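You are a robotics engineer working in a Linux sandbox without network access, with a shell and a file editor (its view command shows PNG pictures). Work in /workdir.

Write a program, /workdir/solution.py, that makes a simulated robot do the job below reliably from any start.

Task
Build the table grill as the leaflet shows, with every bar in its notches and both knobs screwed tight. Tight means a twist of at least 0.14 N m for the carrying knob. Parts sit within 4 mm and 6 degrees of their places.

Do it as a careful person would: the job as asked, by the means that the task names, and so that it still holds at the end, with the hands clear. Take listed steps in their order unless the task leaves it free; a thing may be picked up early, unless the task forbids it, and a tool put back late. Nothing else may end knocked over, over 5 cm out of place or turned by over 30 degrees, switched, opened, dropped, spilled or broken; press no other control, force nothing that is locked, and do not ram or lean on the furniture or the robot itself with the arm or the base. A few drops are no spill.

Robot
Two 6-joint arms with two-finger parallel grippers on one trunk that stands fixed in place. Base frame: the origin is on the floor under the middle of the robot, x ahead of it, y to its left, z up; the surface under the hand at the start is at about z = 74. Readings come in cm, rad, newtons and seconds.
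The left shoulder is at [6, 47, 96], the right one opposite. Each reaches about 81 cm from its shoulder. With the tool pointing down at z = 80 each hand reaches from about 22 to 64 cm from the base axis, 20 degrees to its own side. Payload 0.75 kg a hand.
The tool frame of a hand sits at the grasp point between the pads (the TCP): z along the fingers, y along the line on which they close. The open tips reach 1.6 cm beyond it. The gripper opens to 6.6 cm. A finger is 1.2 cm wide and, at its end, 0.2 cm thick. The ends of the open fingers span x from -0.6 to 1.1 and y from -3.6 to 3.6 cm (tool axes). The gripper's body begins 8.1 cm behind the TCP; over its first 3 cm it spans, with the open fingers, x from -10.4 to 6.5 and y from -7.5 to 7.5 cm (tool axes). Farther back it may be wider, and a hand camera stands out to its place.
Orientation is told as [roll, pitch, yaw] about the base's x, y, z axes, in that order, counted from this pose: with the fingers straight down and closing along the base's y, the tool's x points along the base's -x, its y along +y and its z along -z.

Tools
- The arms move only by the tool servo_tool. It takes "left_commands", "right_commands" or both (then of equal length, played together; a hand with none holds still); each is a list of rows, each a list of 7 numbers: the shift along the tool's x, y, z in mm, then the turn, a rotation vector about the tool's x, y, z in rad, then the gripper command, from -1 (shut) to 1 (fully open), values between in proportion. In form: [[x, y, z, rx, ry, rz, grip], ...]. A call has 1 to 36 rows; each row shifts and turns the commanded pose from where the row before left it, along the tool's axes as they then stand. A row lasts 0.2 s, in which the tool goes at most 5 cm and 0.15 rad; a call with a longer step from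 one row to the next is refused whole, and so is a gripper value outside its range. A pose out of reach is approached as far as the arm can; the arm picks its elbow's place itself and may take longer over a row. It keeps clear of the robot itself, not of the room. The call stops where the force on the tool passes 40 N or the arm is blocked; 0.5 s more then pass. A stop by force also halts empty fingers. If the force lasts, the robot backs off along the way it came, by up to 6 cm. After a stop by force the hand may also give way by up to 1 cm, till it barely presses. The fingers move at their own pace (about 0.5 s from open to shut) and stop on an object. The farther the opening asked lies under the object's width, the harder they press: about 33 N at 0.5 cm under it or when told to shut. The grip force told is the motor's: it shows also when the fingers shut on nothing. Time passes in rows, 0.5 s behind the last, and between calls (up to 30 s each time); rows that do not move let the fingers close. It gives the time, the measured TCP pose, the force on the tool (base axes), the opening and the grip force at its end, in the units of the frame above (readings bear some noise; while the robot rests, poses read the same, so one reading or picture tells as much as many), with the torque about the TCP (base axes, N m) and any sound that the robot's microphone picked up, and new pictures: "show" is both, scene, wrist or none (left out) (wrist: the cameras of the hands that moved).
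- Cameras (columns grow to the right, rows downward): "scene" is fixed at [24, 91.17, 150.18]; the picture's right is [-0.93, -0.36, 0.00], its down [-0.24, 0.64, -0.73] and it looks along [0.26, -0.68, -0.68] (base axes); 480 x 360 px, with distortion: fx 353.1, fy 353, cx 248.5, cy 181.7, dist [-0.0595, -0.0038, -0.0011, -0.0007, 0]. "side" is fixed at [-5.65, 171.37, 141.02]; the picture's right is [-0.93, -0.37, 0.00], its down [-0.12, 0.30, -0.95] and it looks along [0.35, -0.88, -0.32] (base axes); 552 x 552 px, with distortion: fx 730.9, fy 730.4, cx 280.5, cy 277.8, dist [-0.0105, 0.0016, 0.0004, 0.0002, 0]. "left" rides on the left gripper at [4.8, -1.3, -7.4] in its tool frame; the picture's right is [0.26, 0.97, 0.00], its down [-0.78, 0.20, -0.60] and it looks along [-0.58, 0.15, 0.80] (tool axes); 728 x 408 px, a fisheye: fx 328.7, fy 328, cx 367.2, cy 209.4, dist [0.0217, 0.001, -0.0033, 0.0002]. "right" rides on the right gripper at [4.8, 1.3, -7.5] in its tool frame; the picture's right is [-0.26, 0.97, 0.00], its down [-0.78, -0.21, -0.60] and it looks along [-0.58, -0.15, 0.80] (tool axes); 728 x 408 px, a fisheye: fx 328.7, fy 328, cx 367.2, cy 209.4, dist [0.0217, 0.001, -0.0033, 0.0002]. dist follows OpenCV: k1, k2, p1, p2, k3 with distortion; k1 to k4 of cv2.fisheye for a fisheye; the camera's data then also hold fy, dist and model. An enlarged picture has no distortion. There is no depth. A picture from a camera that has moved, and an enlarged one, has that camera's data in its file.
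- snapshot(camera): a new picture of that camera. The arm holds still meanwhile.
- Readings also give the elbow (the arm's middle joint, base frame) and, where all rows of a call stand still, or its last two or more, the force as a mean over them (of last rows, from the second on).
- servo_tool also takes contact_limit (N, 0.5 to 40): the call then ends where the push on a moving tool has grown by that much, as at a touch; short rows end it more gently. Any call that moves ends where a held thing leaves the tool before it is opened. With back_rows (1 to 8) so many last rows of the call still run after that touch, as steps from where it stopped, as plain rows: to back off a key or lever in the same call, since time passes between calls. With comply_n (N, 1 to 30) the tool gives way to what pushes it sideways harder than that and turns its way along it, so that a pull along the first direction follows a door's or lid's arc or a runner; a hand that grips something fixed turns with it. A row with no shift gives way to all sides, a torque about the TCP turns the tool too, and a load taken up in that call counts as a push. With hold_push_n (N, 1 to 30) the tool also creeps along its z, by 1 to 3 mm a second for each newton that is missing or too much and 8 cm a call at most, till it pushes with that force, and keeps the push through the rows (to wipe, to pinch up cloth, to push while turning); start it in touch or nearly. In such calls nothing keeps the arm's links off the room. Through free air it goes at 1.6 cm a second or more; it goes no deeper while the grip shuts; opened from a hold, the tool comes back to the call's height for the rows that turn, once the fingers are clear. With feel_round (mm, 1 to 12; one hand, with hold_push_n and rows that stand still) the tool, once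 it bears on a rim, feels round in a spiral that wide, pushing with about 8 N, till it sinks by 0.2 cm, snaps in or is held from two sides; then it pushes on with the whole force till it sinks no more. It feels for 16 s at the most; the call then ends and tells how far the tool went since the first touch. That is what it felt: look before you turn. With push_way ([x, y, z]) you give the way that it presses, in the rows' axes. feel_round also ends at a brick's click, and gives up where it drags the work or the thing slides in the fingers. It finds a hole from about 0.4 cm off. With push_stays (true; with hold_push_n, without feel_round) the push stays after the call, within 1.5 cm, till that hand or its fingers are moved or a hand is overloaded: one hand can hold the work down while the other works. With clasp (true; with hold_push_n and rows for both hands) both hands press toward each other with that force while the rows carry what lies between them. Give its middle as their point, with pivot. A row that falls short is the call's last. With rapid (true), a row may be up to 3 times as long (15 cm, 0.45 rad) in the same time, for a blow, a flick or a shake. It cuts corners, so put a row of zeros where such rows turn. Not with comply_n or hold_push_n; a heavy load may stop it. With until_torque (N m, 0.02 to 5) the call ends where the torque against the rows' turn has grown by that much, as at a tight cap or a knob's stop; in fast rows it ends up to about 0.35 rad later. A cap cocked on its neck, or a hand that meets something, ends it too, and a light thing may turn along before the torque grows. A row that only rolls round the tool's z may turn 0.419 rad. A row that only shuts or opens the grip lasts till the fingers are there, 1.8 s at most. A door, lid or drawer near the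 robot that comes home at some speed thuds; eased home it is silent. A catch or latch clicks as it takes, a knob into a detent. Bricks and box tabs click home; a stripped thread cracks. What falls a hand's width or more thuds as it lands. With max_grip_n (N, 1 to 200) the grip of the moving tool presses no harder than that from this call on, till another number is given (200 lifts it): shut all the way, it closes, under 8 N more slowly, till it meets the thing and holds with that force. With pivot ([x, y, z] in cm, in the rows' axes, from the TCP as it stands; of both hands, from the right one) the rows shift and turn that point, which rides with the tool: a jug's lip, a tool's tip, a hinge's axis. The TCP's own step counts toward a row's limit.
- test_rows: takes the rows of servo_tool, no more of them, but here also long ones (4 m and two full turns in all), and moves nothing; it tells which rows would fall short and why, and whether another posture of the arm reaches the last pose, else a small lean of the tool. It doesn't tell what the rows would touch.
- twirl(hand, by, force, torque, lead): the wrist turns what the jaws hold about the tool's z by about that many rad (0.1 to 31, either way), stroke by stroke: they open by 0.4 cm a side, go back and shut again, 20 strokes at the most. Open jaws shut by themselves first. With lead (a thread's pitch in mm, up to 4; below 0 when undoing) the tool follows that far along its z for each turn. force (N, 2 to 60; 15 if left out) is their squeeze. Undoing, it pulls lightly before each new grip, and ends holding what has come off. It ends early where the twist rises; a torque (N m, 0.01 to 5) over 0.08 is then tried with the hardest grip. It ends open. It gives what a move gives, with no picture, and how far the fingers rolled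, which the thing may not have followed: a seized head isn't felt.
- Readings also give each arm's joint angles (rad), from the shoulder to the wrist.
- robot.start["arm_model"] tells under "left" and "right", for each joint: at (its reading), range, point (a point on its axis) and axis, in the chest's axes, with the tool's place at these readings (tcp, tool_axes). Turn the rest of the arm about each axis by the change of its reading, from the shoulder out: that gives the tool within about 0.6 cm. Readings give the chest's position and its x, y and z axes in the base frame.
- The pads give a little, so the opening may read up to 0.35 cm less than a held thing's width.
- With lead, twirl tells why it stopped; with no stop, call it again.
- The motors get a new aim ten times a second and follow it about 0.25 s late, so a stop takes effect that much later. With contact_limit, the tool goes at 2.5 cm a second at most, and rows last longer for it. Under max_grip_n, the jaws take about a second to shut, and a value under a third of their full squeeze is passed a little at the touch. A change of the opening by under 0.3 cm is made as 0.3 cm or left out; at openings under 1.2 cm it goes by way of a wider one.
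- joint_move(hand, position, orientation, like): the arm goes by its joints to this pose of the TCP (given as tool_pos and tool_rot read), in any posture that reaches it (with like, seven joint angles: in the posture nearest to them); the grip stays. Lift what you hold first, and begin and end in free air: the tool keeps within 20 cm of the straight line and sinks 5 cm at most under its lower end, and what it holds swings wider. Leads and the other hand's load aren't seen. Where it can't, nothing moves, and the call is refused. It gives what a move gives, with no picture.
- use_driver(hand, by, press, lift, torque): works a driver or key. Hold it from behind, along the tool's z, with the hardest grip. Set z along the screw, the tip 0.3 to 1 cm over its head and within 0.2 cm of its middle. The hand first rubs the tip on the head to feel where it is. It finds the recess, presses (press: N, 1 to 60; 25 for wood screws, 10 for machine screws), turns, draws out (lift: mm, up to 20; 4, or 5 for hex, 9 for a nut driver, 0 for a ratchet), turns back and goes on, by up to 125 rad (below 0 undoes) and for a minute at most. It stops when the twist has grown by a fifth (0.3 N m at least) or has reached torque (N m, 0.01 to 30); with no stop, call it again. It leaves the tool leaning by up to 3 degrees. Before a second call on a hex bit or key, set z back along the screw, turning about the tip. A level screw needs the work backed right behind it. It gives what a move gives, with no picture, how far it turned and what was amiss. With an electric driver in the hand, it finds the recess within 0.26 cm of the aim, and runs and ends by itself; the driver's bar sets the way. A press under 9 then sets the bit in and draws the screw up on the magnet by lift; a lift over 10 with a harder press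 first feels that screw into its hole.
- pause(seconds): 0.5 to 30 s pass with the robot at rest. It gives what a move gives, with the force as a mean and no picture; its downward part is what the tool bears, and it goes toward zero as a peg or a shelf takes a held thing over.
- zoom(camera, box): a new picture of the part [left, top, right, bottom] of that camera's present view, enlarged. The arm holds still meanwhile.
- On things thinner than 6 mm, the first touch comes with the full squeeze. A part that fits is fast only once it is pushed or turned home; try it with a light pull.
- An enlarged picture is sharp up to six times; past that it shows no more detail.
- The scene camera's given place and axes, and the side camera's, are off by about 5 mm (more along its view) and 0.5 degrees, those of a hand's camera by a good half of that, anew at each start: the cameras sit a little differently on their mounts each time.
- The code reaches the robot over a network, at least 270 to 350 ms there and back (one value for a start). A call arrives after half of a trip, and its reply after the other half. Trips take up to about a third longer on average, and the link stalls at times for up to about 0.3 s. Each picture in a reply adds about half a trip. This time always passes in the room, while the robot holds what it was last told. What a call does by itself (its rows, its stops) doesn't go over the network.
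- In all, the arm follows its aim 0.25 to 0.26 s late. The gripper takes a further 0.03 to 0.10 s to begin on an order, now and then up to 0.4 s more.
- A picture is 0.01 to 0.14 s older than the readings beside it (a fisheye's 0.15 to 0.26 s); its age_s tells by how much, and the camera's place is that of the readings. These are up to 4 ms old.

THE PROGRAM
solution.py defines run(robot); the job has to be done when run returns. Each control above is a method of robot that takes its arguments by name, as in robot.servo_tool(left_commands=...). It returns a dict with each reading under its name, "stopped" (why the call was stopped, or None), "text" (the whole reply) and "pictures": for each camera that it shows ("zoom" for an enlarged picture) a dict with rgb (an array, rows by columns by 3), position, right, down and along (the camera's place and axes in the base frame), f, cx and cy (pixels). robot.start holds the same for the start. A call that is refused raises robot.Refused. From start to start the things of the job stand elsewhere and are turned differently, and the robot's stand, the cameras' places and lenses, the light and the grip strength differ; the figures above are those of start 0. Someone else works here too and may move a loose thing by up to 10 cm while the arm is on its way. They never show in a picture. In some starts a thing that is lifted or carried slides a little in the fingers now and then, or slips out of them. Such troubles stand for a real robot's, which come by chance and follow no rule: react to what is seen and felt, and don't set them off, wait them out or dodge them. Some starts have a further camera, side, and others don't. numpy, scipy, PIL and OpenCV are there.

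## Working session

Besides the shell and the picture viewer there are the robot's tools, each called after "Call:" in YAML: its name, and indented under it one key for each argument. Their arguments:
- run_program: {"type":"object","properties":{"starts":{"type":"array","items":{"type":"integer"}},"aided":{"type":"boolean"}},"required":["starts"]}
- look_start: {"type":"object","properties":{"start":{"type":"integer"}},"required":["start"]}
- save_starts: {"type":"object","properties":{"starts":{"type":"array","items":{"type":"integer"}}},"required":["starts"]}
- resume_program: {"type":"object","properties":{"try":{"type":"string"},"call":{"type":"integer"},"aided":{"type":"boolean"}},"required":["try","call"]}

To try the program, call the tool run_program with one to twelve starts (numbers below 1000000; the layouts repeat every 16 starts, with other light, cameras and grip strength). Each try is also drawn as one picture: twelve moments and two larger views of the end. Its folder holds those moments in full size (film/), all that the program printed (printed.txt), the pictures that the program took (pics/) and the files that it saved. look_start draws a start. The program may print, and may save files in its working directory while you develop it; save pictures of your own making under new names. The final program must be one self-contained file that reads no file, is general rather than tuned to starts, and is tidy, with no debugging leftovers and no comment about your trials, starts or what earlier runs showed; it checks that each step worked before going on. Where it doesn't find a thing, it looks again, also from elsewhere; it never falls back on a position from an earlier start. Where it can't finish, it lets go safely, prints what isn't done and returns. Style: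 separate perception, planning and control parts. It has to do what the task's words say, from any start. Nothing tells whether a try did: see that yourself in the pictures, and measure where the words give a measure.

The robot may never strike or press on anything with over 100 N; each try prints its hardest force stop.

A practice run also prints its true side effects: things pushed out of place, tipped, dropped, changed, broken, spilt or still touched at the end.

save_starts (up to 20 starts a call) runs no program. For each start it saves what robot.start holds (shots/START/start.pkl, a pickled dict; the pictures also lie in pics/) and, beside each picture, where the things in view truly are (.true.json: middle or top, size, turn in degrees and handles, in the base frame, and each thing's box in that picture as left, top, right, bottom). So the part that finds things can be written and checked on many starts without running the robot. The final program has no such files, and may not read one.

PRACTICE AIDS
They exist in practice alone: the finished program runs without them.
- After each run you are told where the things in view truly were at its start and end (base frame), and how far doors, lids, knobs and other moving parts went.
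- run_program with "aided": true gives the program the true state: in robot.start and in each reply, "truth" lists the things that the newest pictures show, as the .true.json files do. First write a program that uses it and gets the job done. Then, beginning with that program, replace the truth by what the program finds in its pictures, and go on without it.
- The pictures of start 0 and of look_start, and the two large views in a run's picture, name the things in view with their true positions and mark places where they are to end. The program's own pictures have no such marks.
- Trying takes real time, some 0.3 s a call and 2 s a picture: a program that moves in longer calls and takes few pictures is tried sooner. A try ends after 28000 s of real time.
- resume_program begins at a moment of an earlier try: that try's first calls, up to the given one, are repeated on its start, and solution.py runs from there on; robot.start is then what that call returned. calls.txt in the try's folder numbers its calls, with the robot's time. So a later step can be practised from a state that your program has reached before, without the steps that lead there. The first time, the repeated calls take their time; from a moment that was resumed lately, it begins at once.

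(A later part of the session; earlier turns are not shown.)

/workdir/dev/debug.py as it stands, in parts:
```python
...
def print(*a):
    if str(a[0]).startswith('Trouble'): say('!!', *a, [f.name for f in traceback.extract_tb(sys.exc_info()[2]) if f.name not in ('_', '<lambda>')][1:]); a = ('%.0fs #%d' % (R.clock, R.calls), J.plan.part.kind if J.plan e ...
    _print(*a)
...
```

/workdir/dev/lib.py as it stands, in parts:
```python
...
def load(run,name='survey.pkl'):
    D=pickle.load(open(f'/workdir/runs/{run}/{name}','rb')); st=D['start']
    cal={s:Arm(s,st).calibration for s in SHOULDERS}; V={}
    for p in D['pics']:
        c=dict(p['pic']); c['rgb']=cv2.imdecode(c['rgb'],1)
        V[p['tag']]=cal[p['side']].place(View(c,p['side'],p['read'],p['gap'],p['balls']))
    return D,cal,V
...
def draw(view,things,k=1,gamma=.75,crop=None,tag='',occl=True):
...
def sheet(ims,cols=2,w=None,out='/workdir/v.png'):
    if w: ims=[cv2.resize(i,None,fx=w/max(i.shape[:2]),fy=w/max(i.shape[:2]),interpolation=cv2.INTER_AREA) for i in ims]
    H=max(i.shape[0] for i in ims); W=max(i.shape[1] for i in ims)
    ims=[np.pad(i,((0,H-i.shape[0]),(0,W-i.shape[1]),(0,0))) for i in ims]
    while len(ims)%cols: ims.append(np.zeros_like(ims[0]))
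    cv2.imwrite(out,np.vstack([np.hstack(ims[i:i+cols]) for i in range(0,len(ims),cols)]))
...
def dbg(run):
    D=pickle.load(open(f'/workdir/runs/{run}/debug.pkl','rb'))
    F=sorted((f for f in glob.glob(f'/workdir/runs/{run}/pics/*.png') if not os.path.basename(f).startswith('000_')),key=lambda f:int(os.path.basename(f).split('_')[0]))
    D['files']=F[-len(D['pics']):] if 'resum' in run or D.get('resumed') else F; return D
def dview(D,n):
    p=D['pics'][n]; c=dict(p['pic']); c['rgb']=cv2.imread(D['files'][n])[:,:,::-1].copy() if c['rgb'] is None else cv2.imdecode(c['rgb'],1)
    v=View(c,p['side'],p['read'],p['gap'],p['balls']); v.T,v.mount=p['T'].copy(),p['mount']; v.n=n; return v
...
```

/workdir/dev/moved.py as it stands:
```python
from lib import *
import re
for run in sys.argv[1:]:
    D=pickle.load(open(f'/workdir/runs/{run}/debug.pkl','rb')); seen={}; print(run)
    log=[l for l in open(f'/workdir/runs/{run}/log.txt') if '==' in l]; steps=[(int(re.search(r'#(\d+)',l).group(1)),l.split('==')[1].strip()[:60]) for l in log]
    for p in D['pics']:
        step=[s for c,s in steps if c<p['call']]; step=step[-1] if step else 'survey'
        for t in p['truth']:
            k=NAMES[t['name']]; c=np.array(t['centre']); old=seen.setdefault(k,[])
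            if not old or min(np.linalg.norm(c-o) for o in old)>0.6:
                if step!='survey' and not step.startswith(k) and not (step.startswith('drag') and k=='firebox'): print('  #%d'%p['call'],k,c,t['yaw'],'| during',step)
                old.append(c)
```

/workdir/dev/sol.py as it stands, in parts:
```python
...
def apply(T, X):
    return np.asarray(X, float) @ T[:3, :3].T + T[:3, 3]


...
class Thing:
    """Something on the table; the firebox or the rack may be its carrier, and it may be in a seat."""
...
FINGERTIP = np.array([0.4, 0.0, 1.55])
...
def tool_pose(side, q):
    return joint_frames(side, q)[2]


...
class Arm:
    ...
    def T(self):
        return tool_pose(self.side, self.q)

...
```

Call:
run_program:
  starts: [51,52,55,56,58,61,62,63]
  aided: true

```text
start 51: the program ran to its end; ended at 1673 s after 774 calls; force stops 0; side effects: none; picture: runs/022_start51/film.png
truly, at the start (base frame, cm): grill firebox middle [40.6, -1.7, 78.1], turned -89.0 degrees; fire brick middle [28.8, 47.0, 75.3], turned -161.0 degrees; fire brick middle [25.5, 33.0, 75.3], turned 91.0 degrees; fire brick middle [26.9, 16.7, 75.3], turned -99.0 degrees; end frame middle [40.0, -18.5, 80.4], turned 0.0 degrees; notched bearer middle [40.0, -27.1, 76.2], turned 0.0 degrees; end frame middle [40.0, -22.8, 80.4], turned 0.0 degrees; notched bearer middle [40.0, -31.1, 76.2], turned 0.0 degrees; grill bar middle [53.0, 37.9, 75.0], turned -90.0 degrees; grill bar middle [57.7, 45.5, 75.0], turned 92.0 degrees; grill bar middle [48.1, 32.6, 75.0], turned -80.0 degrees; grill bar middle [45.3, 27.1, 75.0], turned -89.0 degrees; grill bar middle [55.6, -7.5, 75.0], turned -175.0 degrees; grill bar middle [47.5, 18.3, 75.0],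 turned 110.0 degrees; grease cup middle [23.3, -12.7, 75.6], turned 45.0 degrees; grease gutter middle [59.2, -45.5, 74.8], turned 76.0 degrees
truly, at the end (base frame, cm): grill firebox middle [36.8, 0.1, 78.1], turned -81.0 degrees; fire brick middle [37.0, 7.4, 77.7], turned 99.0 degrees; fire brick middle [38.0, 0.3, 77.7], turned -81.0 degrees; fire brick middle [39.2, -6.8, 77.7], turned 99.0 degrees; end frame middle [36.2, 12.2, 81.8], turned 8.0 degrees; notched bearer middle [42.8, 1.0, 83.3], turned -81.0 degrees; end frame middle [39.9, -11.7, 81.8], turned 9.0 degrees; notched bearer middle [33.3, -0.5, 83.3], turned 99.0 degrees; grill bar middle [37.9, 2.0, 84.3], turned 99.0 degrees; grill bar middle [38.5, -1.5, 84.4], turned 99.0 degrees; grill bar middle [36.8, 9.1, 84.3], turned 99.0 degrees; grill bar middle [38.9, -5.1, 84.4], turned 99.0 degrees; grill bar middle [58.6, -9.6, 74.9], turned 20.0 degrees; grill bar middle [37.3, 5.6, 84.3], turned -81.0 degrees; grease cup middle [29.0, -1.0, 78.0], turned -153.0 degrees; grease gutter middle [29.7, -0.9, 82.0], turned 98.0 degrees
222s #91 brick Trouble: the brick is not where it was.
1227s #605 bar Trouble: the arm was stopped: stopped in row 6 (right hand): the held thing left the tool; the commanded pose is now the measured one.
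1426s #687  Trouble: no arm can bring a bar to its place.
1528s #730  Trouble: no arm can bring a bar to its place.
1642s #771  Trouble: no arm can bring a bar to its place.
Not done: 1 x bar not in place, 1 x back plate not in place, 2 x knob not in place.
1673s #774 end
real 1735 s, 445 MB

start 52: the program ran to its end; ended at 1243 s after 577 calls; force stops 0; side effects: none; picture: runs/022_start52/film.png
truly, at the start (base frame, cm): grill firebox middle [54.5, -5.3, 78.1], turned -87.0 degrees; fire brick middle [40.1, 34.2, 75.3], turned 45.0 degrees; fire brick middle [39.9, 21.0, 75.3], turned -101.0 degrees; fire brick middle [34.7, 10.4, 75.3], turned -60.0 degrees; end frame middle [46.7, -24.6, 80.4], turned -1.0 degrees; notched bearer middle [46.5, -33.2, 76.2], turned -1.0 degrees; end frame middle [46.6, -28.9, 80.4], turned -1.0 degrees; notched bearer middle [46.4, -37.2, 76.2], turned -1.0 degrees; grill bar middle [64.0, 37.0, 75.0], turned -89.0 degrees; grill bar middle [58.8, 33.2, 75.0], turned -89.0 degrees; grill bar middle [55.4, 24.7, 75.0], turned -112.0 degrees; grill bar middle [61.1, 45.5, 75.0], turned -119.0 degrees; grill bar middle [57.1, 17.7, 75.0], turned -93.0 degrees; grill bar middle [54.0, 10.9, 75.0], turned -85.0 degrees; grease cup middle [30.3, 23.3, 75.6], turned 166.0 degrees; grease gutter middle [56.0, -48.9, 74.8], turned -6.0 degrees
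truly, at the end (base frame, cm): grill firebox middle [36.9, -4.1, 78.1], turned -95.0 degrees; fire brick middle [38.3, -4.1, 77.7], turned -95.0 degrees; fire brick middle [38.8, 3.0, 77.7], turned 85.0 degrees; fire brick middle [37.5, -11.3, 77.7], turned -95.0 degrees; end frame middle [39.2, 7.8, 81.8], turned -5.0 degrees; notched bearer middle [33.4, -3.8, 83.3], turned 85.0 degrees; end frame middle [37.2, -16.2, 81.8], turned -5.0 degrees; notched bearer middle [43.0, -4.6, 83.3], turned -95.0 degrees; grill bar middle [64.0, 37.0, 75.0], turned -89.0 degrees; grill bar middle [58.8, 33.2, 75.0], turned -89.0 degrees; grill bar middle [55.4, 24.7, 75.0], turned -112.0 degrees; grill bar middle [61.1, 45.5, 75.0], turned -119.0 degrees; grill bar middle [57.1, 17.7, 75.0], turned -93.0 degrees; grill bar middle [54.0, 10.9, 75.0], turned -85.0 degrees; grease cup middle [29.2, -3.4, 78.0], turned 7.0 degrees; grease gutter middle [29.7, -3.4, 82.0], turned 85.0 degrees
233s #92 brick Trouble: the fingers do not get round the brick.
1069s #506 bar Trouble: the bar is not where it was.
1204s #559 bar Trouble: the bar is not where it was.
1233s #573  Trouble: the left arm finds no free way.
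Not done: 6 x bar not in place, 1 x back plate not in place, 2 x knob not in place.
1243s #577 end
real 1283 s, 452 MB

start 55: the program ran to its end; ended at 1958 s after 1023 calls; force stops 0; side effects: none; picture: runs/022_start55/film.png
truly, at the start (base frame, cm): grill firebox middle [39.8, 4.4, 78.1], turned -94.0 degrees; fire brick middle [30.5, 43.5, 75.3], turned -81.0 degrees; fire brick middle [29.3, 31.3, 75.3], turned -112.0 degrees; fire brick middle [28.8, 22.3, 75.3], turned -91.0 degrees; end frame middle [30.9, -16.1, 80.4], turned 8.0 degrees; notched bearer middle [32.1, -24.6, 76.2], turned 8.0 degrees; end frame middle [31.5, -20.4, 80.4], turned 8.0 degrees; notched bearer middle [32.6, -28.6, 76.2], turned 8.0 degrees; grill bar middle [63.1, 53.9, 75.0], turned -41.0 degrees; grill bar middle [48.5, 46.2, 75.0], turned -64.0 degrees; grill bar middle [45.6, 38.6, 75.0], turned -85.0 degrees; grill bar middle [61.9, 28.0, 75.0], turned 52.0 degrees; grill bar middle [45.3, 29.9, 75.0], turned -85.0 degrees; grill bar middle [44.0, 22.8, 75.0], turned -77.0 degrees; grease cup middle [21.3, 15.5, 75.6], turned 11.0 degrees; grease gutter middle [35.3, -42.8, 74.8], turned 28.0 degrees
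truly, at the end (base frame, cm): grill firebox middle [33.1, 1.9, 78.1], turned -80.0 degrees; fire brick middle [35.7, -5.0, 77.7], turned 101.0 degrees; fire brick middle [34.4, 2.2, 77.7], turned 101.0 degrees; fire brick middle [33.0, 9.2, 77.7], turned 101.0 degrees; end frame middle [32.1, 14.0, 81.8], turned -170.0 degrees; notched bearer middle [39.0, 3.0, 83.3], turned -80.0 degrees; end frame middle [36.4, -9.7, 81.8], turned -170.0 degrees; notched bearer middle [29.6, 1.3, 83.3], turned 100.0 degrees; grill bar middle [36.1, -6.7, 84.3], turned -80.0 degrees; grill bar middle [33.4, 7.5, 84.3], turned 100.0 degrees; grill bar middle [32.7, 11.0, 84.3], turned 100.0 degrees; grill bar middle [35.3, -3.2, 84.3], turned 100.0 degrees; grill bar middle [34.7, 0.4, 84.3], turned 100.0 degrees; grill bar middle [34.1, 3.9, 84.3], turned 100.0 degrees; grease cup middle [25.4, 0.5, 78.0], turned -177.0 degrees; grease gutter middle [25.9, 0.7, 82.0], turned -79.0 degrees
212s #86  Trouble: the firebox is not where it was.
The grill is built.
1958s #1023 end
real 2317 s, 480 MB

start 56: the program ran to its end; ended at 1693 s after 777 calls; force stops 0; side effects: none; picture: runs/022_start56/film.png
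truly, at the start (base frame, cm): grill firebox middle [49.4, -11.1, 78.1], turned -87.0 degrees; fire brick middle [35.3, 32.0, 75.3], turned 139.0 degrees; fire brick middle [34.8, 18.6, 75.3], turned -99.0 degrees; fire brick middle [34.9, 8.1, 75.3], turned -80.0 degrees; end frame middle [39.2, -33.2, 80.4], turned 26.0 degrees; notched bearer middle [43.0, -40.9, 76.2], turned 26.0 degrees; end frame middle [41.1, -37.0, 80.4], turned 26.0 degrees; notched bearer middle [44.7, -44.5, 76.2], turned 26.0 degrees; grill bar middle [65.6, 37.2, 75.0], turned -103.0 degrees; grill bar middle [51.8, 29.3, 75.0], turned -85.0 degrees; grill bar middle [54.8, 22.3, 75.0], turned -84.0 degrees; grill bar middle [50.9, 16.7, 75.0], turned -89.0 degrees; grill bar middle [50.2, 12.3, 75.0], turned -90.0 degrees; grill bar middle [53.8, 5.1, 75.0], turned -92.0 degrees; grease cup middle [34.4, -12.4, 75.6], turned 132.0 degrees; grease gutter middle [50.5, -64.2, 74.8], turned -163.0 degrees
truly, at the end (base frame, cm): grill firebox middle [36.1, -11.0, 78.1], turned -174.0 degrees; fire brick middle [29.1, -13.0, 77.7], turned -173.0 degrees; fire brick middle [36.2, -12.3, 77.7], turned 6.0 degrees; fire brick middle [43.4, -11.5, 77.7], turned 6.0 degrees; end frame middle [24.3, -13.6, 81.8], turned 96.0 degrees; notched bearer middle [35.8, -7.4, 83.3], turned 6.0 degrees; end frame middle [48.3, -10.9, 81.8], turned -84.0 degrees; notched bearer middle [36.8, -17.0, 83.3], turned 6.0 degrees; grill bar middle [65.2, 32.7, 74.9], turned -119.0 degrees; grill bar middle [34.5, -12.5, 84.4], turned -174.0 degrees; grill bar middle [30.9, -12.9, 84.4], turned -174.0 degrees; grill bar middle [41.7, -11.7, 84.4], turned -174.0 degrees; grill bar middle [27.4, -13.3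, 84.3], turned -174.0 degrees; grill bar middle [38.1, -12.2, 84.4], turned -174.0 degrees; grease cup middle [35.3, -3.2, 78.0], turned -125.0 degrees; grease gutter middle [35.3, -3.8, 82.0], turned 6.0 degrees
860s #414 bar Trouble: the arm was stopped: stopped in row 6 (left hand): the held thing left the tool; the commanded pose is now the measured one.
1127s #538 bar Trouble: the arm was stopped: stopped in row 7 (left hand): the held thing left the tool; the commanded pose is now the measured one.
1462s #691  Trouble: no arm can bring a bar to its place.
1554s #733  Trouble: no arm can bring a bar to its place.
1663s #774  Trouble: no arm can bring a bar to its place.
Not done: 1 x bar not in place, 1 x back plate not in place, 2 x knob not in place.
1692s #777 end
real 1796 s, 465 MB

start 58: the program ran to its end; ended at 1696 s after 795 calls; force stops 0; side effects: none; picture: runs/022_start58/film.png
truly, at the start (base frame, cm): grill firebox middle [47.5, -2.8, 78.1], turned -177.0 degrees; fire brick middle [34.9, 27.8, 75.3], turned -87.0 degrees; fire brick middle [30.9, 19.9, 75.3], turned -93.0 degrees; fire brick middle [33.5, 12.0, 75.3], turned -90.0 degrees; end frame middle [39.3, -25.4, 80.4], turned 2.0 degrees; notched bearer middle [39.6, -34.0, 76.2], turned 2.0 degrees; end frame middle [39.5, -29.7, 80.4], turned 2.0 degrees; notched bearer middle [39.8, -38.0, 76.2], turned 2.0 degrees; grill bar middle [52.6, 40.8, 75.0], turned -116.0 degrees; grill bar middle [57.8, 30.8, 75.0], turned -89.0 degrees; grill bar middle [51.0, 24.1, 75.0], turned 84.0 degrees; grill bar middle [41.5, 43.4, 75.0], turned -12.0 degrees; grill bar middle [50.5, 18.2, 75.0], turned -90.0 degrees; grill bar middle [51.3, 10.5, 75.0],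 turned 88.0 degrees; grease cup middle [30.1, -8.0, 75.6], turned -102.0 degrees; grease gutter middle [43.6, -53.3, 74.8], turned 38.0 degrees
truly, at the end (base frame, cm): grill firebox middle [36.5, -8.4, 78.1], turned -177.0 degrees; fire brick middle [36.6, -9.6, 77.7], turned 3.0 degrees; fire brick middle [29.4, -10.0, 77.7], turned 3.0 degrees; fire brick middle [43.8, -9.4, 77.7], turned -177.0 degrees; end frame middle [24.6, -10.2, 81.8], turned 93.0 degrees; notched bearer middle [36.9, -14.4, 83.3], turned 3.0 degrees; end frame middle [48.6, -9.0, 81.8], turned -87.0 degrees; notched bearer middle [36.4, -4.9, 83.3], turned -177.0 degrees; grill bar middle [27.6, -10.2, 84.3], turned -177.0 degrees; grill bar middle [34.8, -9.9, 84.3], turned -177.0 degrees; grill bar middle [31.2, -10.1, 84.3], turned 3.0 degrees; grill bar middle [42.0, -9.5, 84.3], turned -177.0 degrees; grill bar middle [38.4, -9.6, 84.3], turned -177.0 degrees; grill bar middle [49.6, 1.0, 75.0], turned 93.0 degrees; grease cup middle [36.1, -0.5, 78.0], turned 78.0 degrees; grease gutter middle [36.1, -1.2, 82.0], turned -177.0 degrees
1228s #605 bar Trouble: the fingers missed the bar.
1461s #709  Trouble: no arm can bring a bar to its place.
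1555s #751  Trouble: no arm can bring a bar to its place.
1666s #792  Trouble: no arm can bring a bar to its place.
Not done: 1 x bar not in place, 1 x back plate not in place, 2 x knob not in place.
1696s #795 end
real 1782 s, 441 MB

start 61: the program ran to its end; ended at 2261 s after 1188 calls; force stops 0; side effects: none; picture: runs/022_start61/film.png
truly, at the start (base frame, cm): grill firebox middle [54.2, -6.2, 78.1], turned -85.0 degrees; fire brick middle [67.6, 43.0, 75.3], turned -116.0 degrees; fire brick middle [39.6, 25.3, 75.3], turned -65.0 degrees; fire brick middle [39.6, 13.8, 75.3], turned -103.0 degrees; end frame middle [51.9, -25.5, 80.4], turned 25.0 degrees; notched bearer middle [55.6, -33.3, 76.2], turned 25.0 degrees; end frame middle [53.8, -29.4, 80.4], turned 25.0 degrees; notched bearer middle [57.3, -36.9, 76.2], turned 25.0 degrees; grill bar middle [47.8, 37.2, 75.0], turned 105.0 degrees; grill bar middle [67.0, 33.4, 75.0], turned -106.0 degrees; grill bar middle [55.5, 27.6, 75.0], turned -90.0 degrees; grill bar middle [57.5, 22.5, 75.0], turned -84.0 degrees; grill bar middle [55.7, 18.1, 75.0], turned -89.0 degrees; grill bar middle [57.7, 11.4, 75.0], turned -91.0 degrees; grease cup middle [35.0, 3.6, 75.6], turned 42.0 degrees; grease gutter middle [59.3, -48.5, 74.8], turned -178.0 degrees
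truly, at the end (base frame, cm): grill firebox middle [37.5, -5.9, 78.1], turned -92.0 degrees; fire brick middle [38.7, -5.9, 77.7], turned -92.0 degrees; fire brick middle [38.5, -13.1, 77.7], turned 88.0 degrees; fire brick middle [39.1, 1.2, 77.7], turned 87.0 degrees; end frame middle [38.2, -18.0, 81.8], turned -3.0 degrees; notched bearer middle [34.0, -5.8, 83.3], turned 87.0 degrees; end frame middle [39.3, 6.1, 81.8], turned -2.0 degrees; notched bearer middle [43.5, -6.2, 83.3], turned -93.0 degrees; grill bar middle [39.0, -0.6, 84.3], turned -93.0 degrees; grill bar middle [38.4, -11.4, 84.3], turned 87.0 degrees; grill bar middle [39.1, 3.0, 84.3], turned -93.0 degrees; grill bar middle [38.3, -15.0, 84.3], turned -93.0 degrees; grill bar middle [38.8, -4.2, 84.3], turned -93.0 degrees; grill bar middle [38.7, -7.8, 84.3], turned -93.0 degrees; grease cup middle [29.7, -5.6, 78.0], turned -48.0 degrees; grease gutter middle [30.3, -5.6, 82.0], turned -92.0 degrees
784s #384 bearer Trouble: the arm was stopped: stopped in row 8 (right hand): the held thing left the tool; the commanded pose is now the measured one.
The grill is built.
2261s #1188 end
real 2527 s, 486 MB

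start 62: the program ran to its end; ended at 821 s after 376 calls; force stops 0; side effects: none; picture: runs/022_start62/film.png
truly, at the start (base frame, cm): grill firebox middle [55.5, 3.1, 78.1], turned -90.0 degrees; fire brick middle [38.6, 53.9, 75.3], turned 95.0 degrees; fire brick middle [38.1, 35.5, 75.3], turned 5.0 degrees; fire brick middle [34.4, 22.2, 75.3], turned -85.0 degrees; end frame middle [47.7, -13.5, 80.4], turned 4.0 degrees; notched bearer middle [48.3, -22.1, 76.2], turned 4.0 degrees; end frame middle [48.0, -17.8, 80.4], turned 4.0 degrees; notched bearer middle [48.5, -26.1, 76.2], turned 4.0 degrees; grill bar middle [54.3, 51.5, 75.0], turned 136.0 degrees; grill bar middle [58.3, 41.1, 75.0], turned 92.0 degrees; grill bar middle [56.0, 36.6, 75.0], turned -90.0 degrees; grill bar middle [56.8, 32.4, 75.0], turned -93.0 degrees; grill bar middle [54.9, 27.9, 75.0], turned -89.0 degrees; grill bar middle [52.3, 21.8, 75.0], turned -84.0 degrees; grease cup middle [32.8, -15.3, 75.6], turned -159.0 degrees; grease gutter middle [63.2, -43.2, 74.8], turned -74.0 degrees
truly, at the end (base frame, cm): grill firebox middle [55.5, 3.2, 78.1], turned -90.0 degrees; fire brick middle [56.9, 10.3, 77.7], turned -90.0 degrees; fire brick middle [56.7, 3.2, 77.7], turned 90.0 degrees; fire brick middle [56.7, -4.0, 77.7], turned 90.0 degrees; end frame middle [56.7, -8.9, 81.8], turned 0.0 degrees; notched bearer middle [48.3, -22.1, 76.2], turned 4.0 degrees; end frame middle [48.0, -17.8, 80.4], turned 4.0 degrees; notched bearer middle [48.5, -26.1, 76.2], turned 4.0 degrees; grill bar middle [54.3, 51.5, 75.0], turned 136.0 degrees; grill bar middle [58.3, 41.1, 75.0], turned 92.0 degrees; grill bar middle [56.0, 36.6, 75.0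], turned -90.0 degrees; grill bar middle [56.8, 32.4, 75.0], turned -93.0 degrees; grill bar middle [54.9, 27.9, 75.0], turned -89.0 degrees; grill bar middle [52.3, 21.8, 75.0], turned -84.0 degrees; grease cup middle [47.7, 3.2, 78.0], turned -110.0 degrees; grease gutter middle [48.3, 3.3, 82.0], turned 90.0 degrees
604s #288  Trouble: no arm can bring a frame to its place.
700s #332  Trouble: no arm can bring a frame to its place.
799s #373  Trouble: no arm can bring a frame to its place.
Not done: 1 x frame not in place, 2 x bearer not in place, 6 x bar not in place, 1 x back plate not in place, 2 x knob not in place.
 821s #376 end
real 881 s, 373 MB

start 63: the program ran to its end; ended at 2040 s after 968 calls; force stops 0; side effects: none; picture: runs/022_start63/film.png
truly, at the start (base frame, cm): grill firebox middle [44.6, 1.4, 78.1], turned 2.0 degrees; fire brick middle [27.4, 45.5, 75.3], turned 175.0 degrees; fire brick middle [51.1, 54.4, 75.3], turned 89.0 degrees; fire brick middle [29.0, 18.3, 75.3], turned -79.0 degrees; end frame middle [43.0, -22.0, 80.4], turned 11.0 degrees; notched bearer middle [44.7, -30.4, 76.2], turned 11.0 degrees; end frame middle [43.9, -26.2, 80.4], turned 11.0 degrees; notched bearer middle [45.5, -34.3, 76.2], turned 11.0 degrees; grill bar middle [31.3, 30.7, 75.0], turned -137.0 degrees; grill bar middle [51.4, 44.4, 75.0], turned -62.0 degrees; grill bar middle [46.3, 35.1, 75.0], turned -81.0 degrees; grill bar middle [52.4, 27.2, 75.0], turned -88.0 degrees; grill bar middle [48.4, 22.6, 75.0], turned -90.0 degrees; grill bar middle [59.5, 15.5, 75.0], turned -89.0 degrees; grease cup middle [27.9, 2.3, 75.6], turned -61.0 degrees; grease gutter middle [58.9, -45.7, 74.8], turned 170.0 degrees
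truly, at the end (base frame, cm): grill firebox middle [33.1, -1.9, 78.1], turned -90.0 degrees; fire brick middle [34.3, -9.1, 77.7], turned -91.0 degrees; fire brick middle [34.5, 5.2, 77.7], turned -90.0 degrees; fire brick middle [34.4, -1.9, 77.7], turned 90.0 degrees; end frame middle [34.5, 10.2, 81.8], turned 0.0 degrees; notched bearer middle [29.6, -1.9, 83.3], turned 89.0 degrees; end frame middle [34.2, -14.0, 81.8], turned -1.0 degrees; notched bearer middle [39.2, -2.0, 83.3], turned -91.0 degrees; grill bar middle [34.5, -3.7, 84.3], turned 89.0 degrees; grill bar middle [34.4, 3.5, 84.3], turned 89.0 degrees; grill bar middle [34.5, 7.1, 84.3], turned 89.0 degrees; grill bar middle [34.4, -0.1, 84.3], turned -91.0 degrees; grill bar middle [34.3, -10.9, 84.3], turned 89.0 degrees; grill bar middle [34.5, -7.3, 84.3], turned -91.0 degrees; grease cup middle [25.3, -1.8, 78.0], turned -55.0 degrees; grease gutter middle [25.9, -1.8, 82.0], turned -90.0 degrees
1791s #881  Trouble: no arm can bring a knob to its place.
1893s #924  Trouble: no arm can bring a knob to its place.
2009s #965  Trouble: no arm can bring a knob to its place.
Not done: 1 x knob not in place.
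2040s #968 end
real 2243 s, 455 MB
```

```bash
cd /workdir/dev; export OMP_NUM_THREADS=1; python3 moved.py 022_start51 022_start52 022_start55 022_start56 022_start58 022_start61 022_start63 | grep -v 'during drag.*XX' | cut -c1-120; cd ../runs; f(){ grep -v -E 'inspect|gauge|roll to|regrip' $1/log.txt | grep -B$2 -A$3 '!! Trouble' | cut -c1-150; }; echo 52; f 022_start52 4 3; echo 58;  f 022_start58 6 4 | head -24
```

```text
022_start51
  #89 brick [32.9 18.8 75.3] -100.0 | during drag [41.79 -1.92] -89 -> [38.  0.] -81
  #611 bar [58.6 -9.6 74.9] 20.0 | during recover
022_start52
  #152 brick [ 35.7 -50.   75.3] 0.0 | during drag [55.85 -5.31] -87 -> [38. -4.] -95
022_start55
022_start56
  #85 cup [ 54.4 -29.9  75.6] 180.0 | during drag [ 50.31 -11.01] -87 -> [ 36. -12.] -175
  #420 bar [65.2 32.7 74.9] -119.0 | during recover
022_start58
  #83 cup [ 26.6 -27.6  75.6] -148.0 | during drag [47.21 -4.47] -177 -> [ 36. -10.] -177
  #612 bar [49.6  1.  75. ] 93.0 | during recover
022_start61
  #90 cup [ 38.4 -26.1  75.6] 114.0 | during drag [55.09 -6.02] -85 -> [38. -6.] -93
022_start63
  #89 cup [ 28.3 -27.9  75.6] 146.0 | during drag [44.29  2.53] 2 -> [36. -6.] -14
52
 212s #83 == brick right from [34.72 10.42] to spot [ 36. -50.] tilt 20 tip [0.  0.  1.3]
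 222s #86   locate 24 brick 0.99/86 [0.3 -0.0 -1.9 | -0.0 0.0 -0.0]
 229s #90   aim [ 0.1 -0.2 -0.8] in 1
 233s #92   lower [-0.8 -1.1 -2.3] [0.6 4.5 5.7]
 233s #92 !! Trouble: the fingers do not get round the brick. ['bring_firebox', 'run_errands', 'carry_out', 'take', 'reach_for']
 233s #92 == recover
 307s #130   recovered firebox:1 brick:3 cup:1 gutter:1 frame:2 bearer:2 bar:6 back plate:1 knob:2 rack:1 leaflet:1
 307s #130 == brick right from [34.66 10.45] to spot [ 36. -50.] tilt 20 tip [-1.5  0.   1.3]
--
1055s #495   aim [-0.   0.4 -1.1] in 1
1061s #498   lower [-0.5 -0.9 -0.4] [-0.5 -0.7  0.5] [ 0.1 -0.5  2.8]
1066s #504 == bar left from [64.02 37.1 ] to seat [-1.8  0. ] tilt 20 tip [0.  0.  0.9]
1069s #506   locate 137 bar 0.00/0 [0.0 0.0 -0.0 | 0.0 0.0 0.0]
1069s #506 !! Trouble: the bar is not where it was. ['assemble', 'carry_out', 'take', 'reach_for', 'locate']
1069s #506 == recover
1180s #556   recovered firebox:1 brick:3 cup:1 gutter:1 frame:2 bearer:2 bar:6 back plate:1 knob:2 rack:1 leaflet:1
1180s #556 == bar left from [60.92 45.26] to seat [-1.8  0. ] tilt 20 tip [0.  0.  0.9]
1204s #559   locate 159 bar 0.00/0 [0.0 0.0 -0.0 | 0.0 0.0 -0.0]
1204s #559 !! Trouble: the bar is not where it was. ['assemble', 'carry_out', 'take', 'reach_for', 'locate']
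1204s #559 == recover
1233s #573 !! Trouble: the left arm finds no free way. ['recover', 'overview', 'look', 'go']
1243s #577 end
58
1201s #589   lower [-0.1 -0.2  0.6] [ 0.2 -0.4 -0.4] [0.4 0.1 1.6]
1207s #595 == bar left from [51.07 10.09] to seat [-5.4  0. ] tilt 30 tip [2.  0.  0.9]
1215s #598   locate 151 bar 0.79/308 [0.2 0.3 0.4 | -0.1 0.0 0.1]
1223s #602   aim [ 0.7 -0.7  0.5] in 1
1227s #604   lower [-1.6  2.3 -3.9] [ 1.7  1.4 -0.3]
1228s #605   closed [0.0]
1228s #605 !! Trouble: the fingers missed the bar. ['assemble', 'carry_out', 'take']
1228s #605 == recover
1343s #656   recovered firebox:1 brick:3 cup:1 gutter:1 frame:2 bearer:2 bar:6 back plate:1 knob:2 rack:1 leaflet:1
1343s #656 == bar left from [41.6  43.02] to seat [-5.4  0. ] tilt 30 tip [-2.   0.   0.9]
1371s #658   locate 173 bar 0.85/262 [0.3 -0.4 -0.8 | -0.0 -0.0 -0.3]
--
1387s #666   lower [ 0.1 -0.5  0.4] [ 0.6 -0.5 -0.5]
1388s #667   closed [1.72]
1432s #686   aim [-0.2  0.5  0.3] in 4
1435s #689   lower [ 1.3  1.4 -1.4] [ 1.5  1.3 -0.6] [0.7 1.2 1.8]
1451s #700   aim [-0.  -0.1 -0.4] in 2
1455s #703   lower [-0.1  0.1 -0.2] [ 0.1 -0.2 -1. ] [ 0.9 -0.6  1.8]
1461s #709 !! Trouble: no arm can bring a bar to its place. ['assemble', 'next_transfer']
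1461s #709 == recover
1555s #751   recovered firebox:1 brick:3 cup:1 gutter:1 frame:2 bearer:2 bar:6 back plate:1 knob:2 rack:1 leaflet:1
1555s #751 !! Trouble: no arm can bring a bar to its place. ['assemble', 'next_transfer']
1555s #751 == recover
1666s #792   recovered firebox:1 brick:3 cup:1 gutter:1 frame:2 bearer:2 bar:6 back plate:1 knob:2 rack:1 leaflet:1
```

```bash
cd /workdir/dev; export OMP_NUM_THREADS=1; cat > t1.py <<'E'
from lib import *
ims=[]
for run,ns in (('022_start52',(24,137,159)),('022_start58',(151,152,153))):
    D=dbg(run)
    for n in ns:
        v=dview(D,n); th=[Thing(k,T) for k,T,s in D['pics'][n]['things']]
        ims.append(draw(v,th,1,tag=run[4:]+' %d'%n))
sheet(ims,2,728)
D=dbg('022_start58')
for p in D['pics'][145:154]: print(p['call'],[(t['centre'],t['yaw']) for t in p['truth'] if 'bar' in t['name'] and t['centre'][2]<78])
for m in D['moves']:
    if 595<m['call']<612: T=tool_pose(m['side'],m['q']); print(m['call'],m['side'],apply(T,FINGERTIP),T[:3,2],T[:3,1])
E
python3 t1.py; grep -v -E 'inspect|gauge|roll to|regrip' ../runs/022_start63/log.txt | grep -E '==|!!|survey' | cut -c1-120 | sed -n '1,5p;20,40p'
```

```text
583 [([41.5, 43.4, 75.0], -12.0), ([51.3, 10.5, 75.0], 88.0)]
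584 [([41.5, 43.4, 75.0], -12.0), ([51.3, 10.5, 75.0], 88.0)]
590 [([41.5, 43.4, 75.0], -12.0), ([51.3, 10.5, 75.0], 88.0)]
591 [([41.5, 43.4, 75.0], -12.0), ([51.3, 10.5, 75.0], 88.0)]
594 [([41.5, 43.4, 75.0], -12.0), ([51.3, 10.5, 75.0], 88.0)]
595 [([41.5, 43.4, 75.0], -12.0), ([51.3, 10.5, 75.0], 88.0)]
598 [([41.5, 43.4, 75.0], -12.0), ([51.3, 10.5, 75.0], 88.0)]
612 [([41.5, 43.4, 75.0], -12.0), ([49.6, 1.0, 75.0], 93.0)]
614 [([41.5, 43.4, 75.0], -12.0), ([49.6, 1.0, 75.0], 93.0)]
596 left [45.26 10.39 85.21] [ 0.5  -0.02 -0.86] [ 0.02  1.   -0.01]
600 left [49.08 10.07 78.99] [ 0.5  -0.02 -0.87] [ 0.03  1.   -0.  ]
601 left [49.15  9.73 78.66] [ 0.51 -0.02 -0.86] [ 0.04  1.   -0.  ]
602 left [49.13 10.06 77.39] [ 0.5  -0.02 -0.86] [0.04 1.   0.  ]
603 left [48.88 10.38 75.74] [ 0.49 -0.01 -0.87] [0.04 1.   0.01]
604 left [49.23 10.28 74.9 ] [ 0.5  -0.01 -0.86] [0.03 1.   0.  ]
608 left [49.13 10.3  79.63] [ 0.5  -0.01 -0.87] [0.03 1.   0.01]
609 right [ 29.34 -46.96 104.36] [ 0.    0.01 -1.  ] [0.   1.   0.01]
610 left [38.62  7.84 91.59] [ 0.08 -0.55 -0.83] [-0.51  0.69 -0.51]
  96s #46 survey
  96s #46 == knob right from [27.64 -7.52] to spot [ 44. -50.] tilt 10 tip [-0.66  0.    1.14]
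 168s #67 == cup right from [27.61  2.23] to spot [ 28. -28.] tilt 10 tip [0.  0.  1.7]
 219s #87 == drag [44.29  2.53] 2 -> [36. -6.] -14
 270s #112 == drag [36.08 -5.96] -12 -> [38.  0.] -84
1252s #594 == bar left from [59.16 15.46] to seat [5.4 0. ] tilt 30 tip [-2.   0.   0.9]
1314s #626 == bar right from [34.15 -0.13] to seat [9. 0.] tilt 0 tip [-2.   0.   0.9]
1383s #659 == bar left from [52.09 27.1 ] to seat [-1.8  0. ] tilt 10 tip [ 0.  -0.   0.9]
1452s #693 == back plate right from [ 45.98 -38.22] to seat [0.   8.14] tilt 10 tip [0.  0.  9.2]
1526s #728 == knob right from [ 30.85 -21.53] to seat [12.05  0.  ] tilt 0 tip [-0.   -0.4   1.05]
1595s #761 == screw
1791s #881 !! Trouble: no arm can bring a knob to its place. ['assemble', 'next_transfer']
1791s #881 == recover
1893s #924 !! Trouble: no arm can bring a knob to its place. ['assemble', 'next_transfer']
1893s #924 == recover
2009s #965 !! Trouble: no arm can bring a knob to its place. ['assemble', 'next_transfer']
```

View /workdir/v.png

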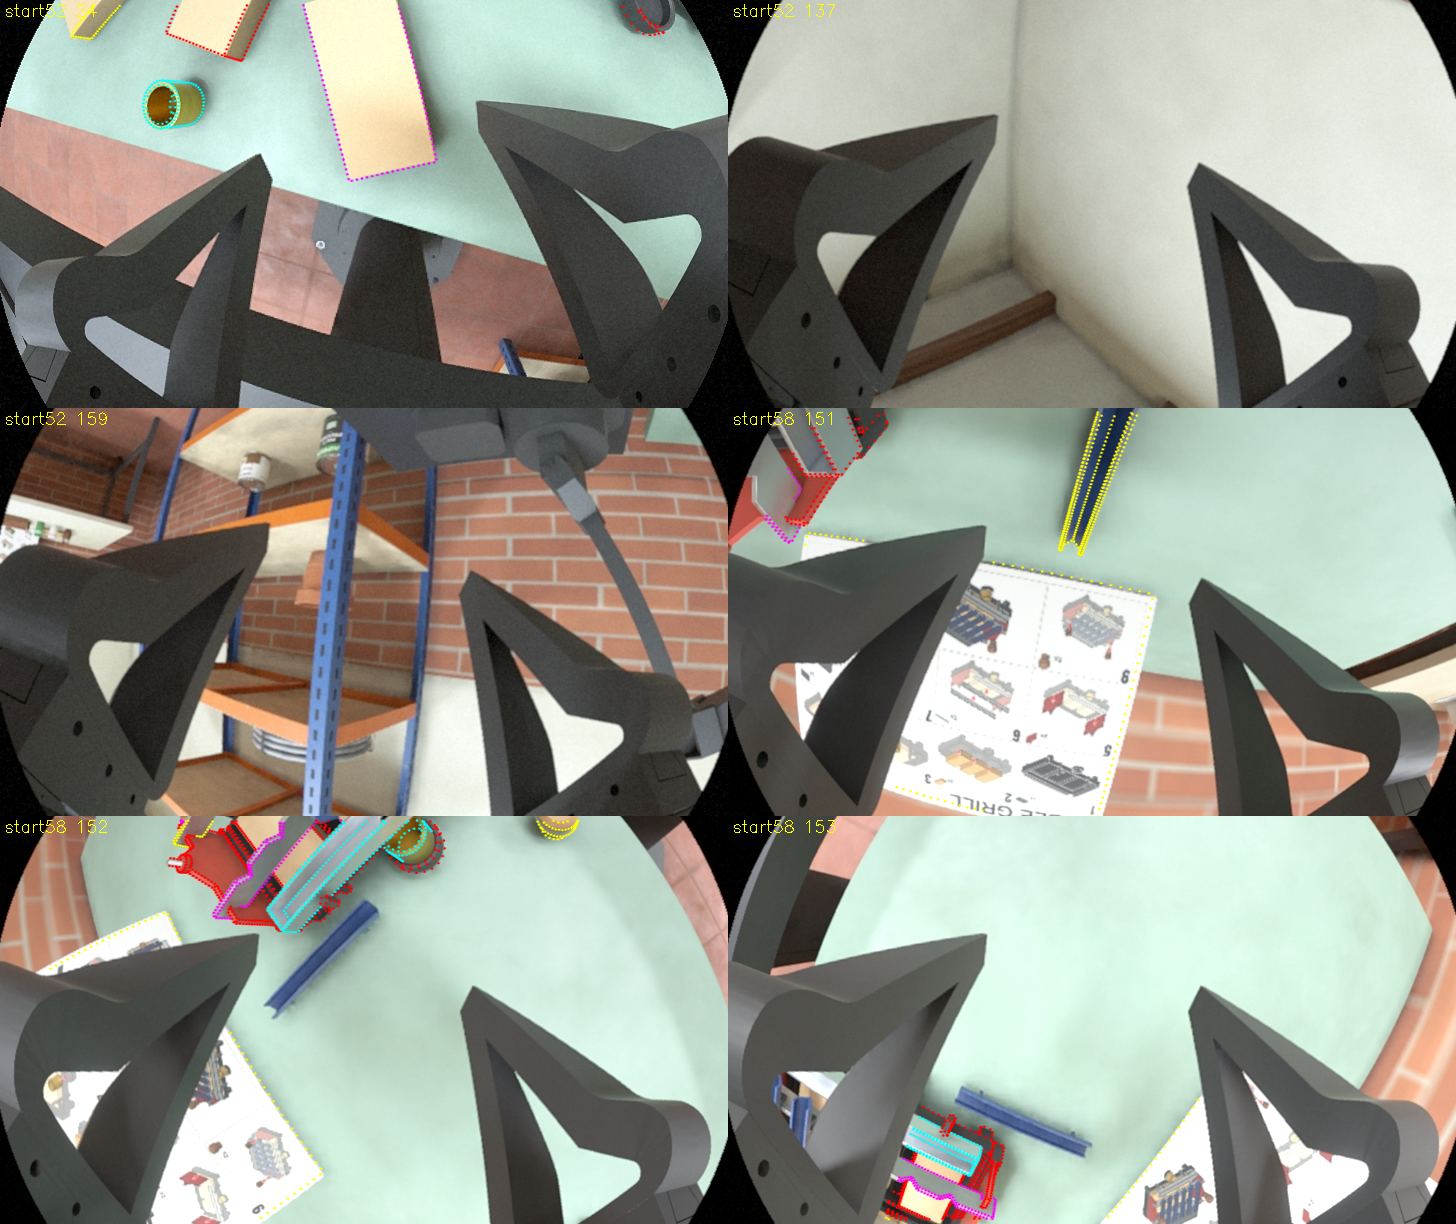

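```bash
cd /workdir/dev; export OMP_NUM_THREADS=1; cat > t1.py <<'E'
from lib import *
D=dbg('022_start52')
for m in D['moves']:
    if m['side']=='left' and 400<m['call']<520: T=tool_pose(m['side'],m['q']); print(m['call'],'goal',m['goal'],'q',m['q'],'u',m['u'],'bias',m['bias'],T[:3,3])
E
python3 t1.py; grep -E '^ *(50[3-6])\b' ../runs/022_start52/calls.txt | cut -c1-700
```

```text
407 goal [-1.32  0.65  1.33  0.55  0.78 -0.69] q [-1.33  0.66  1.31  0.56  0.8  -0.7 ] u [-1.32  0.67  1.32  0.53  0.81 -0.71] bias [-0.01  0.01 -0.02  0.01  0.01 -0.01] [27.5  -8.35 87.52]
440 goal [-0.46  1.06  0.97 -1.6   1.2  -2.27] q [-0.53 -0.06  0.26 -0.94  1.18 -2.11] u [-0.45  1.07  0.95 -1.63  1.22 -2.28] bias [-0.    0.   -0.01  0.    0.   -0.01] [ 17.45  22.82 160.96]
474 goal [-0.49  0.82  0.99 -0.59  1.71  1.59] q [-0.35 -0.04  0.38 -0.53  1.41  0.29] u [-0.45  1.39  1.33 -0.95  1.74  1.5 ] bias [ 0.03  0.57  0.34 -0.32  0.01 -0.09] [ 32.77  26.69 151.65]
505 goal [-0.2   0.59  1.38  0.1   0.83 -0.27] q [-0.35 -0.02  0.28 -0.5   1.46  0.25] u [-0.23  1.6   2.03 -0.29  1.    0.29] bias [-0.04  1.    0.65 -0.36  0.16  0.56] [ 31.42  27.4  152.7 ]
509 goal [-0.2   0.33  1.72 -0.6   0.71 -0.91] q [-0.54 -0.16  2.08 -0.73  0.83 -0.88] u [-0.15  1.64  2.92 -0.69  0.57 -0.61] bias [ 0.04  1.3   1.2  -0.06 -0.16  0.31] [ 33.66  18.72 101.31]
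511 goal [-0.25  0.81  0.7   0.26  1.97  0.54] q [-0.43  0.58  0.57 -0.33  2.18  0.4 ] u [-0.02  2.37  1.71  0.23  1.77  0.82] bias [ 0.21  1.55  1.02  0.01 -0.22  0.29] [ 44.38  23.38 111.23]
513 goal [ 0.22  0.84  0.94 -0.61  1.85  0.29] q [-0.69  0.68  0.64 -1.13  1.86  0.34] u [ 0.54  2.52  2.02 -0.34  1.54  0.64] bias [ 0.3   1.67  1.08  0.3  -0.32  0.36] [ 32.82   2.36 113.66]
516 goal [ 0.05 -0.17  1.89  0.08  1.74  0.07] q [-1.11 -0.06  2.21 -0.24  0.92  0.59] u [0.82 1.56 3.12 0.62 1.43 0.39] bias [ 0.76  1.75  1.23  0.57 -0.33  0.33] [16.31 17.51 90.37]
518 goal [-0.09  0.2   1.41  0.01  1.78 -0.11] q [-0.74 -0.02  1.7  -0.21  1.41  0.55] u [ 1.26  1.91  2.48  0.7   1.88 -0.05] bias [1.34 1.7  1.07 0.73 0.08 0.07] [ 30.23  19.43 103.5 ]
503 1066.7 s snapshot
504 1067.2 s zoom
505 1069.0 s servo_tool
506 1069.3 s snapshot
```

```bash
cd /workdir/dev; export OMP_NUM_THREADS=1; grep -n -E '#4[0-4][0-9] ' ../runs/022_start52/log.txt | cut -c1-140 | tail -12; sed -n '436,443p' ../runs/022_start52/calls.txt; ls ../runs/022_start52/state*; cat > t1.py <<'E'
from lib import *
import glob
D=dbg('022_start52')
for m in D['moves']:
    if 430<m['call']<445: T=tool_pose(m['side'],m['q']); print(m['call'],m['side'],'goal',m['goal'],'q',m['q'],T[:3,3],tool_pose(m['side'],m['goal'])[:3,3])
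for f in sorted(glob.glob('/workdir/runs/02[12]_*/debug.pkl')):
    M=pickle.load(open(f,'rb'))['moves']; e=np.array([np.abs(m['q']-m['goal']).max() for m in M]); o=np.argsort(-e)[:3]
    print(f[14:25],[(M[i]['call'],round(float(e[i]),2)) for i in o])
E
python3 t1.py
```

```text
120: 902s #414   gauge 109 110 anch 0.72/497 0.64/394 0.69/205[0.9 0.0 -0.2 | -0.2 0.2 -0.2] 0.74/98[-0.9 -0.1 -0.0 | 0.1 -0.1 0.2] seat [0.
121: 907s #416   aim [-0.5 -0.1  0.9] in 1
122: 915s #420   lower [-0.1  0.3 -0.9] [-0.5  0.9 -0.8] [-0.1  0.8  0.1] [-0.3  0.7  2.2]
123: 915s #422   gauge 111 112 anch 0.79/319 0.58/439 0.74/142[0.3 -0.0 -0.3 | -0.3 0.0 -0.1] 0.76/81[-0.3 0.1 0.2 | 0.2 0.0 0.1] seat [-0.1
124: 921s #426   gauge 113 114 anch 0.73/490 0.59/438 0.75/169[0.2 -0.4 -0.4 | 0.2 0.1 -0.1] 0.79/126[-0.1 -0.2 0.0 | -0.0 -0.1 0.1] seat [-
125: 921s #426 == bearer right from [ 46.6  -37.11] to seat [0.  4.8] tilt 0 tip [0.  0.  1.6]
126: 927s #429   locate 115 bearer 0.87/203 [-0.0 0.1 0.4 | -1.6 0.0 0.1]
127: 935s #433   aim [0.7 1.  0.3] in 1
128: 939s #435   lower [-1.   1.   1.4] [-2.1  0.9  0.2]
129: 941s #436   closed [0.32]
130: 959s #442   gauge 116 117 anch 0.63/700 0.00/0 0.29/9[-0.3 0.1 0.2 | -0.0 -0.0 -0.0] 0.92/48[0.4 0.2 -0.7 | -0.2 0.4 -0.2] seat [1.2 2.
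131: 966s #447   gauge 118 119 anch 0.66/700 0.00/0 0.00/0[-0.0 -0.0 0.0 | 0.0 -0.0 0.0] 0.91/49[0.0 -0.0 -0.2 | 0.0 0.3 -0.0] seat [1.0 -0.
436 940.7 s servo_tool
437 943.4 s servo_tool
438 949.5 s servo_tool
439 956.4 s servo_tool
440 959.0 s servo_tool
441 959.3 s snapshot
442 959.8 s zoom
443 962.9 s servo_tool
../runs/022_start52/state130.pkl
../runs/022_start52/state150.pkl
../runs/022_start52/state177.pkl
../runs/022_start52/state208.pkl
../runs/022_start52/state244.pkl
../runs/022_start52/state275.pkl
../runs/022_start52/state305.pkl
../runs/022_start52/state338.pkl
../runs/022_start52/state393.pkl
../runs/022_start52/state426.pkl
../runs/022_start52/state46.pkl
../runs/022_start52/state460.pkl
../runs/022_start52/state504.pkl
../runs/022_start52/state556.pkl
../runs/022_start52/state63.pkl
../runs/022_start52/state83.pkl
431 right goal [ 0.25  0.45  1.77 -0.03  0.93  0.29] q [ 0.25  0.44  1.77 -0.02  0.93  0.28] [ 46.95 -36.9   82.44] [ 47.   -37.06  82.19]
432 right goal [ 0.25  0.46  1.77 -0.04  0.91  0.29] q [ 0.25  0.46  1.77 -0.04  0.91  0.29] [ 47.22 -37.13  81.8 ] [ 47.3  -37.26  81.75]
433 right goal [ 0.25  0.48  1.78 -0.04  0.89  0.29] q [ 0.25  0.48  1.78 -0.03  0.88  0.29] [ 47.07 -36.95  80.62] [ 47.   -37.06  80.59]
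434 right goal [ 0.25  0.51  1.79 -0.04  0.85  0.3 ] q [ 0.25  0.5   1.79 -0.04  0.86  0.3 ] [ 46.9  -36.96  79.53] [ 47.   -37.06  79.39]
435 right goal [ 0.25  0.54  1.79 -0.04  0.82  0.3 ] q [ 0.25  0.53  1.79 -0.03  0.83  0.29] [ 46.79 -36.96  78.21] [ 47.   -37.06  78.19]
437 right goal [ 0.25  0.45  1.77 -0.03  0.93  0.29] q [ 0.25  0.46  1.78 -0.03  0.92  0.29] [ 46.54 -37.04  81.64] [ 46.84 -36.96  82.11]
438 right goal [0.85 0.84 0.82 0.   1.48 2.5 ] q [ 0.85  0.84  0.81 -0.    1.49  2.5 ] [43.28 -4.77 89.01] [43.05 -4.67 89.09]
440 left goal [-0.46  1.06  0.97 -1.6   1.2  -2.27] q [-0.53 -0.06  0.26 -0.94  1.18 -2.11] [ 17.45  22.82 160.96] [53.76  2.24 89.55]
443 right goal [ 0.85  0.84  0.82 -0.    1.48  2.5 ] q [ 0.85  0.84  0.81 -0.    1.49  2.51] [43.07 -4.6  88.99] [43.05 -4.63 88.68]
444 right goal [ 0.85  0.84  0.82 -0.01  1.48  2.5 ] q [ 0.85  0.84  0.82 -0.02  1.48  2.5 ] [43.39 -4.84 88.86] [43.34 -4.82 89.13]
021_start32 [(998, 0.04), (434, 0.04), (45, 0.03)]
021_start33 [(229, 1.16), (497, 0.06), (233, 0.05)]
021_start34 [(235, 2.06), (435, 0.07), (458, 0.06)]
021_start37 [(751, 0.03), (1139, 0.03), (649, 0.03)]
021_start38 [(410, 0.04), (45, 0.03), (730, 0.03)]
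021_start41 [(329, 0.05), (639, 0.04), (680, 0.04)]
021_start43 [(413, 0.06), (433, 0.04), (478, 0.04)]
021_start44 [(458, 0.08), (147, 0.04), (459, 0.04)]
022_start51 [(605, 2.43), (630, 0.03), (758, 0.03)]
022_start52 [(558, 3.14), (576, 3.07), (571, 2.69)]
022_start55 [(448, 0.03), (47, 0.03), (370, 0.03)]
022_start56 [(414, 0.84), (769, 0.05), (401, 0.04)]
022_start58 [(741, 0.04), (782, 0.04), (644, 0.03)]
022_start61 [(1179, 0.05), (767, 0.05), (1174, 0.05)]
022_start62 [(59, 0.04), (290, 0.03), (1, 0.03)]
022_start63 [(919, 0.04), (960, 0.04), (336, 0.03)]
```

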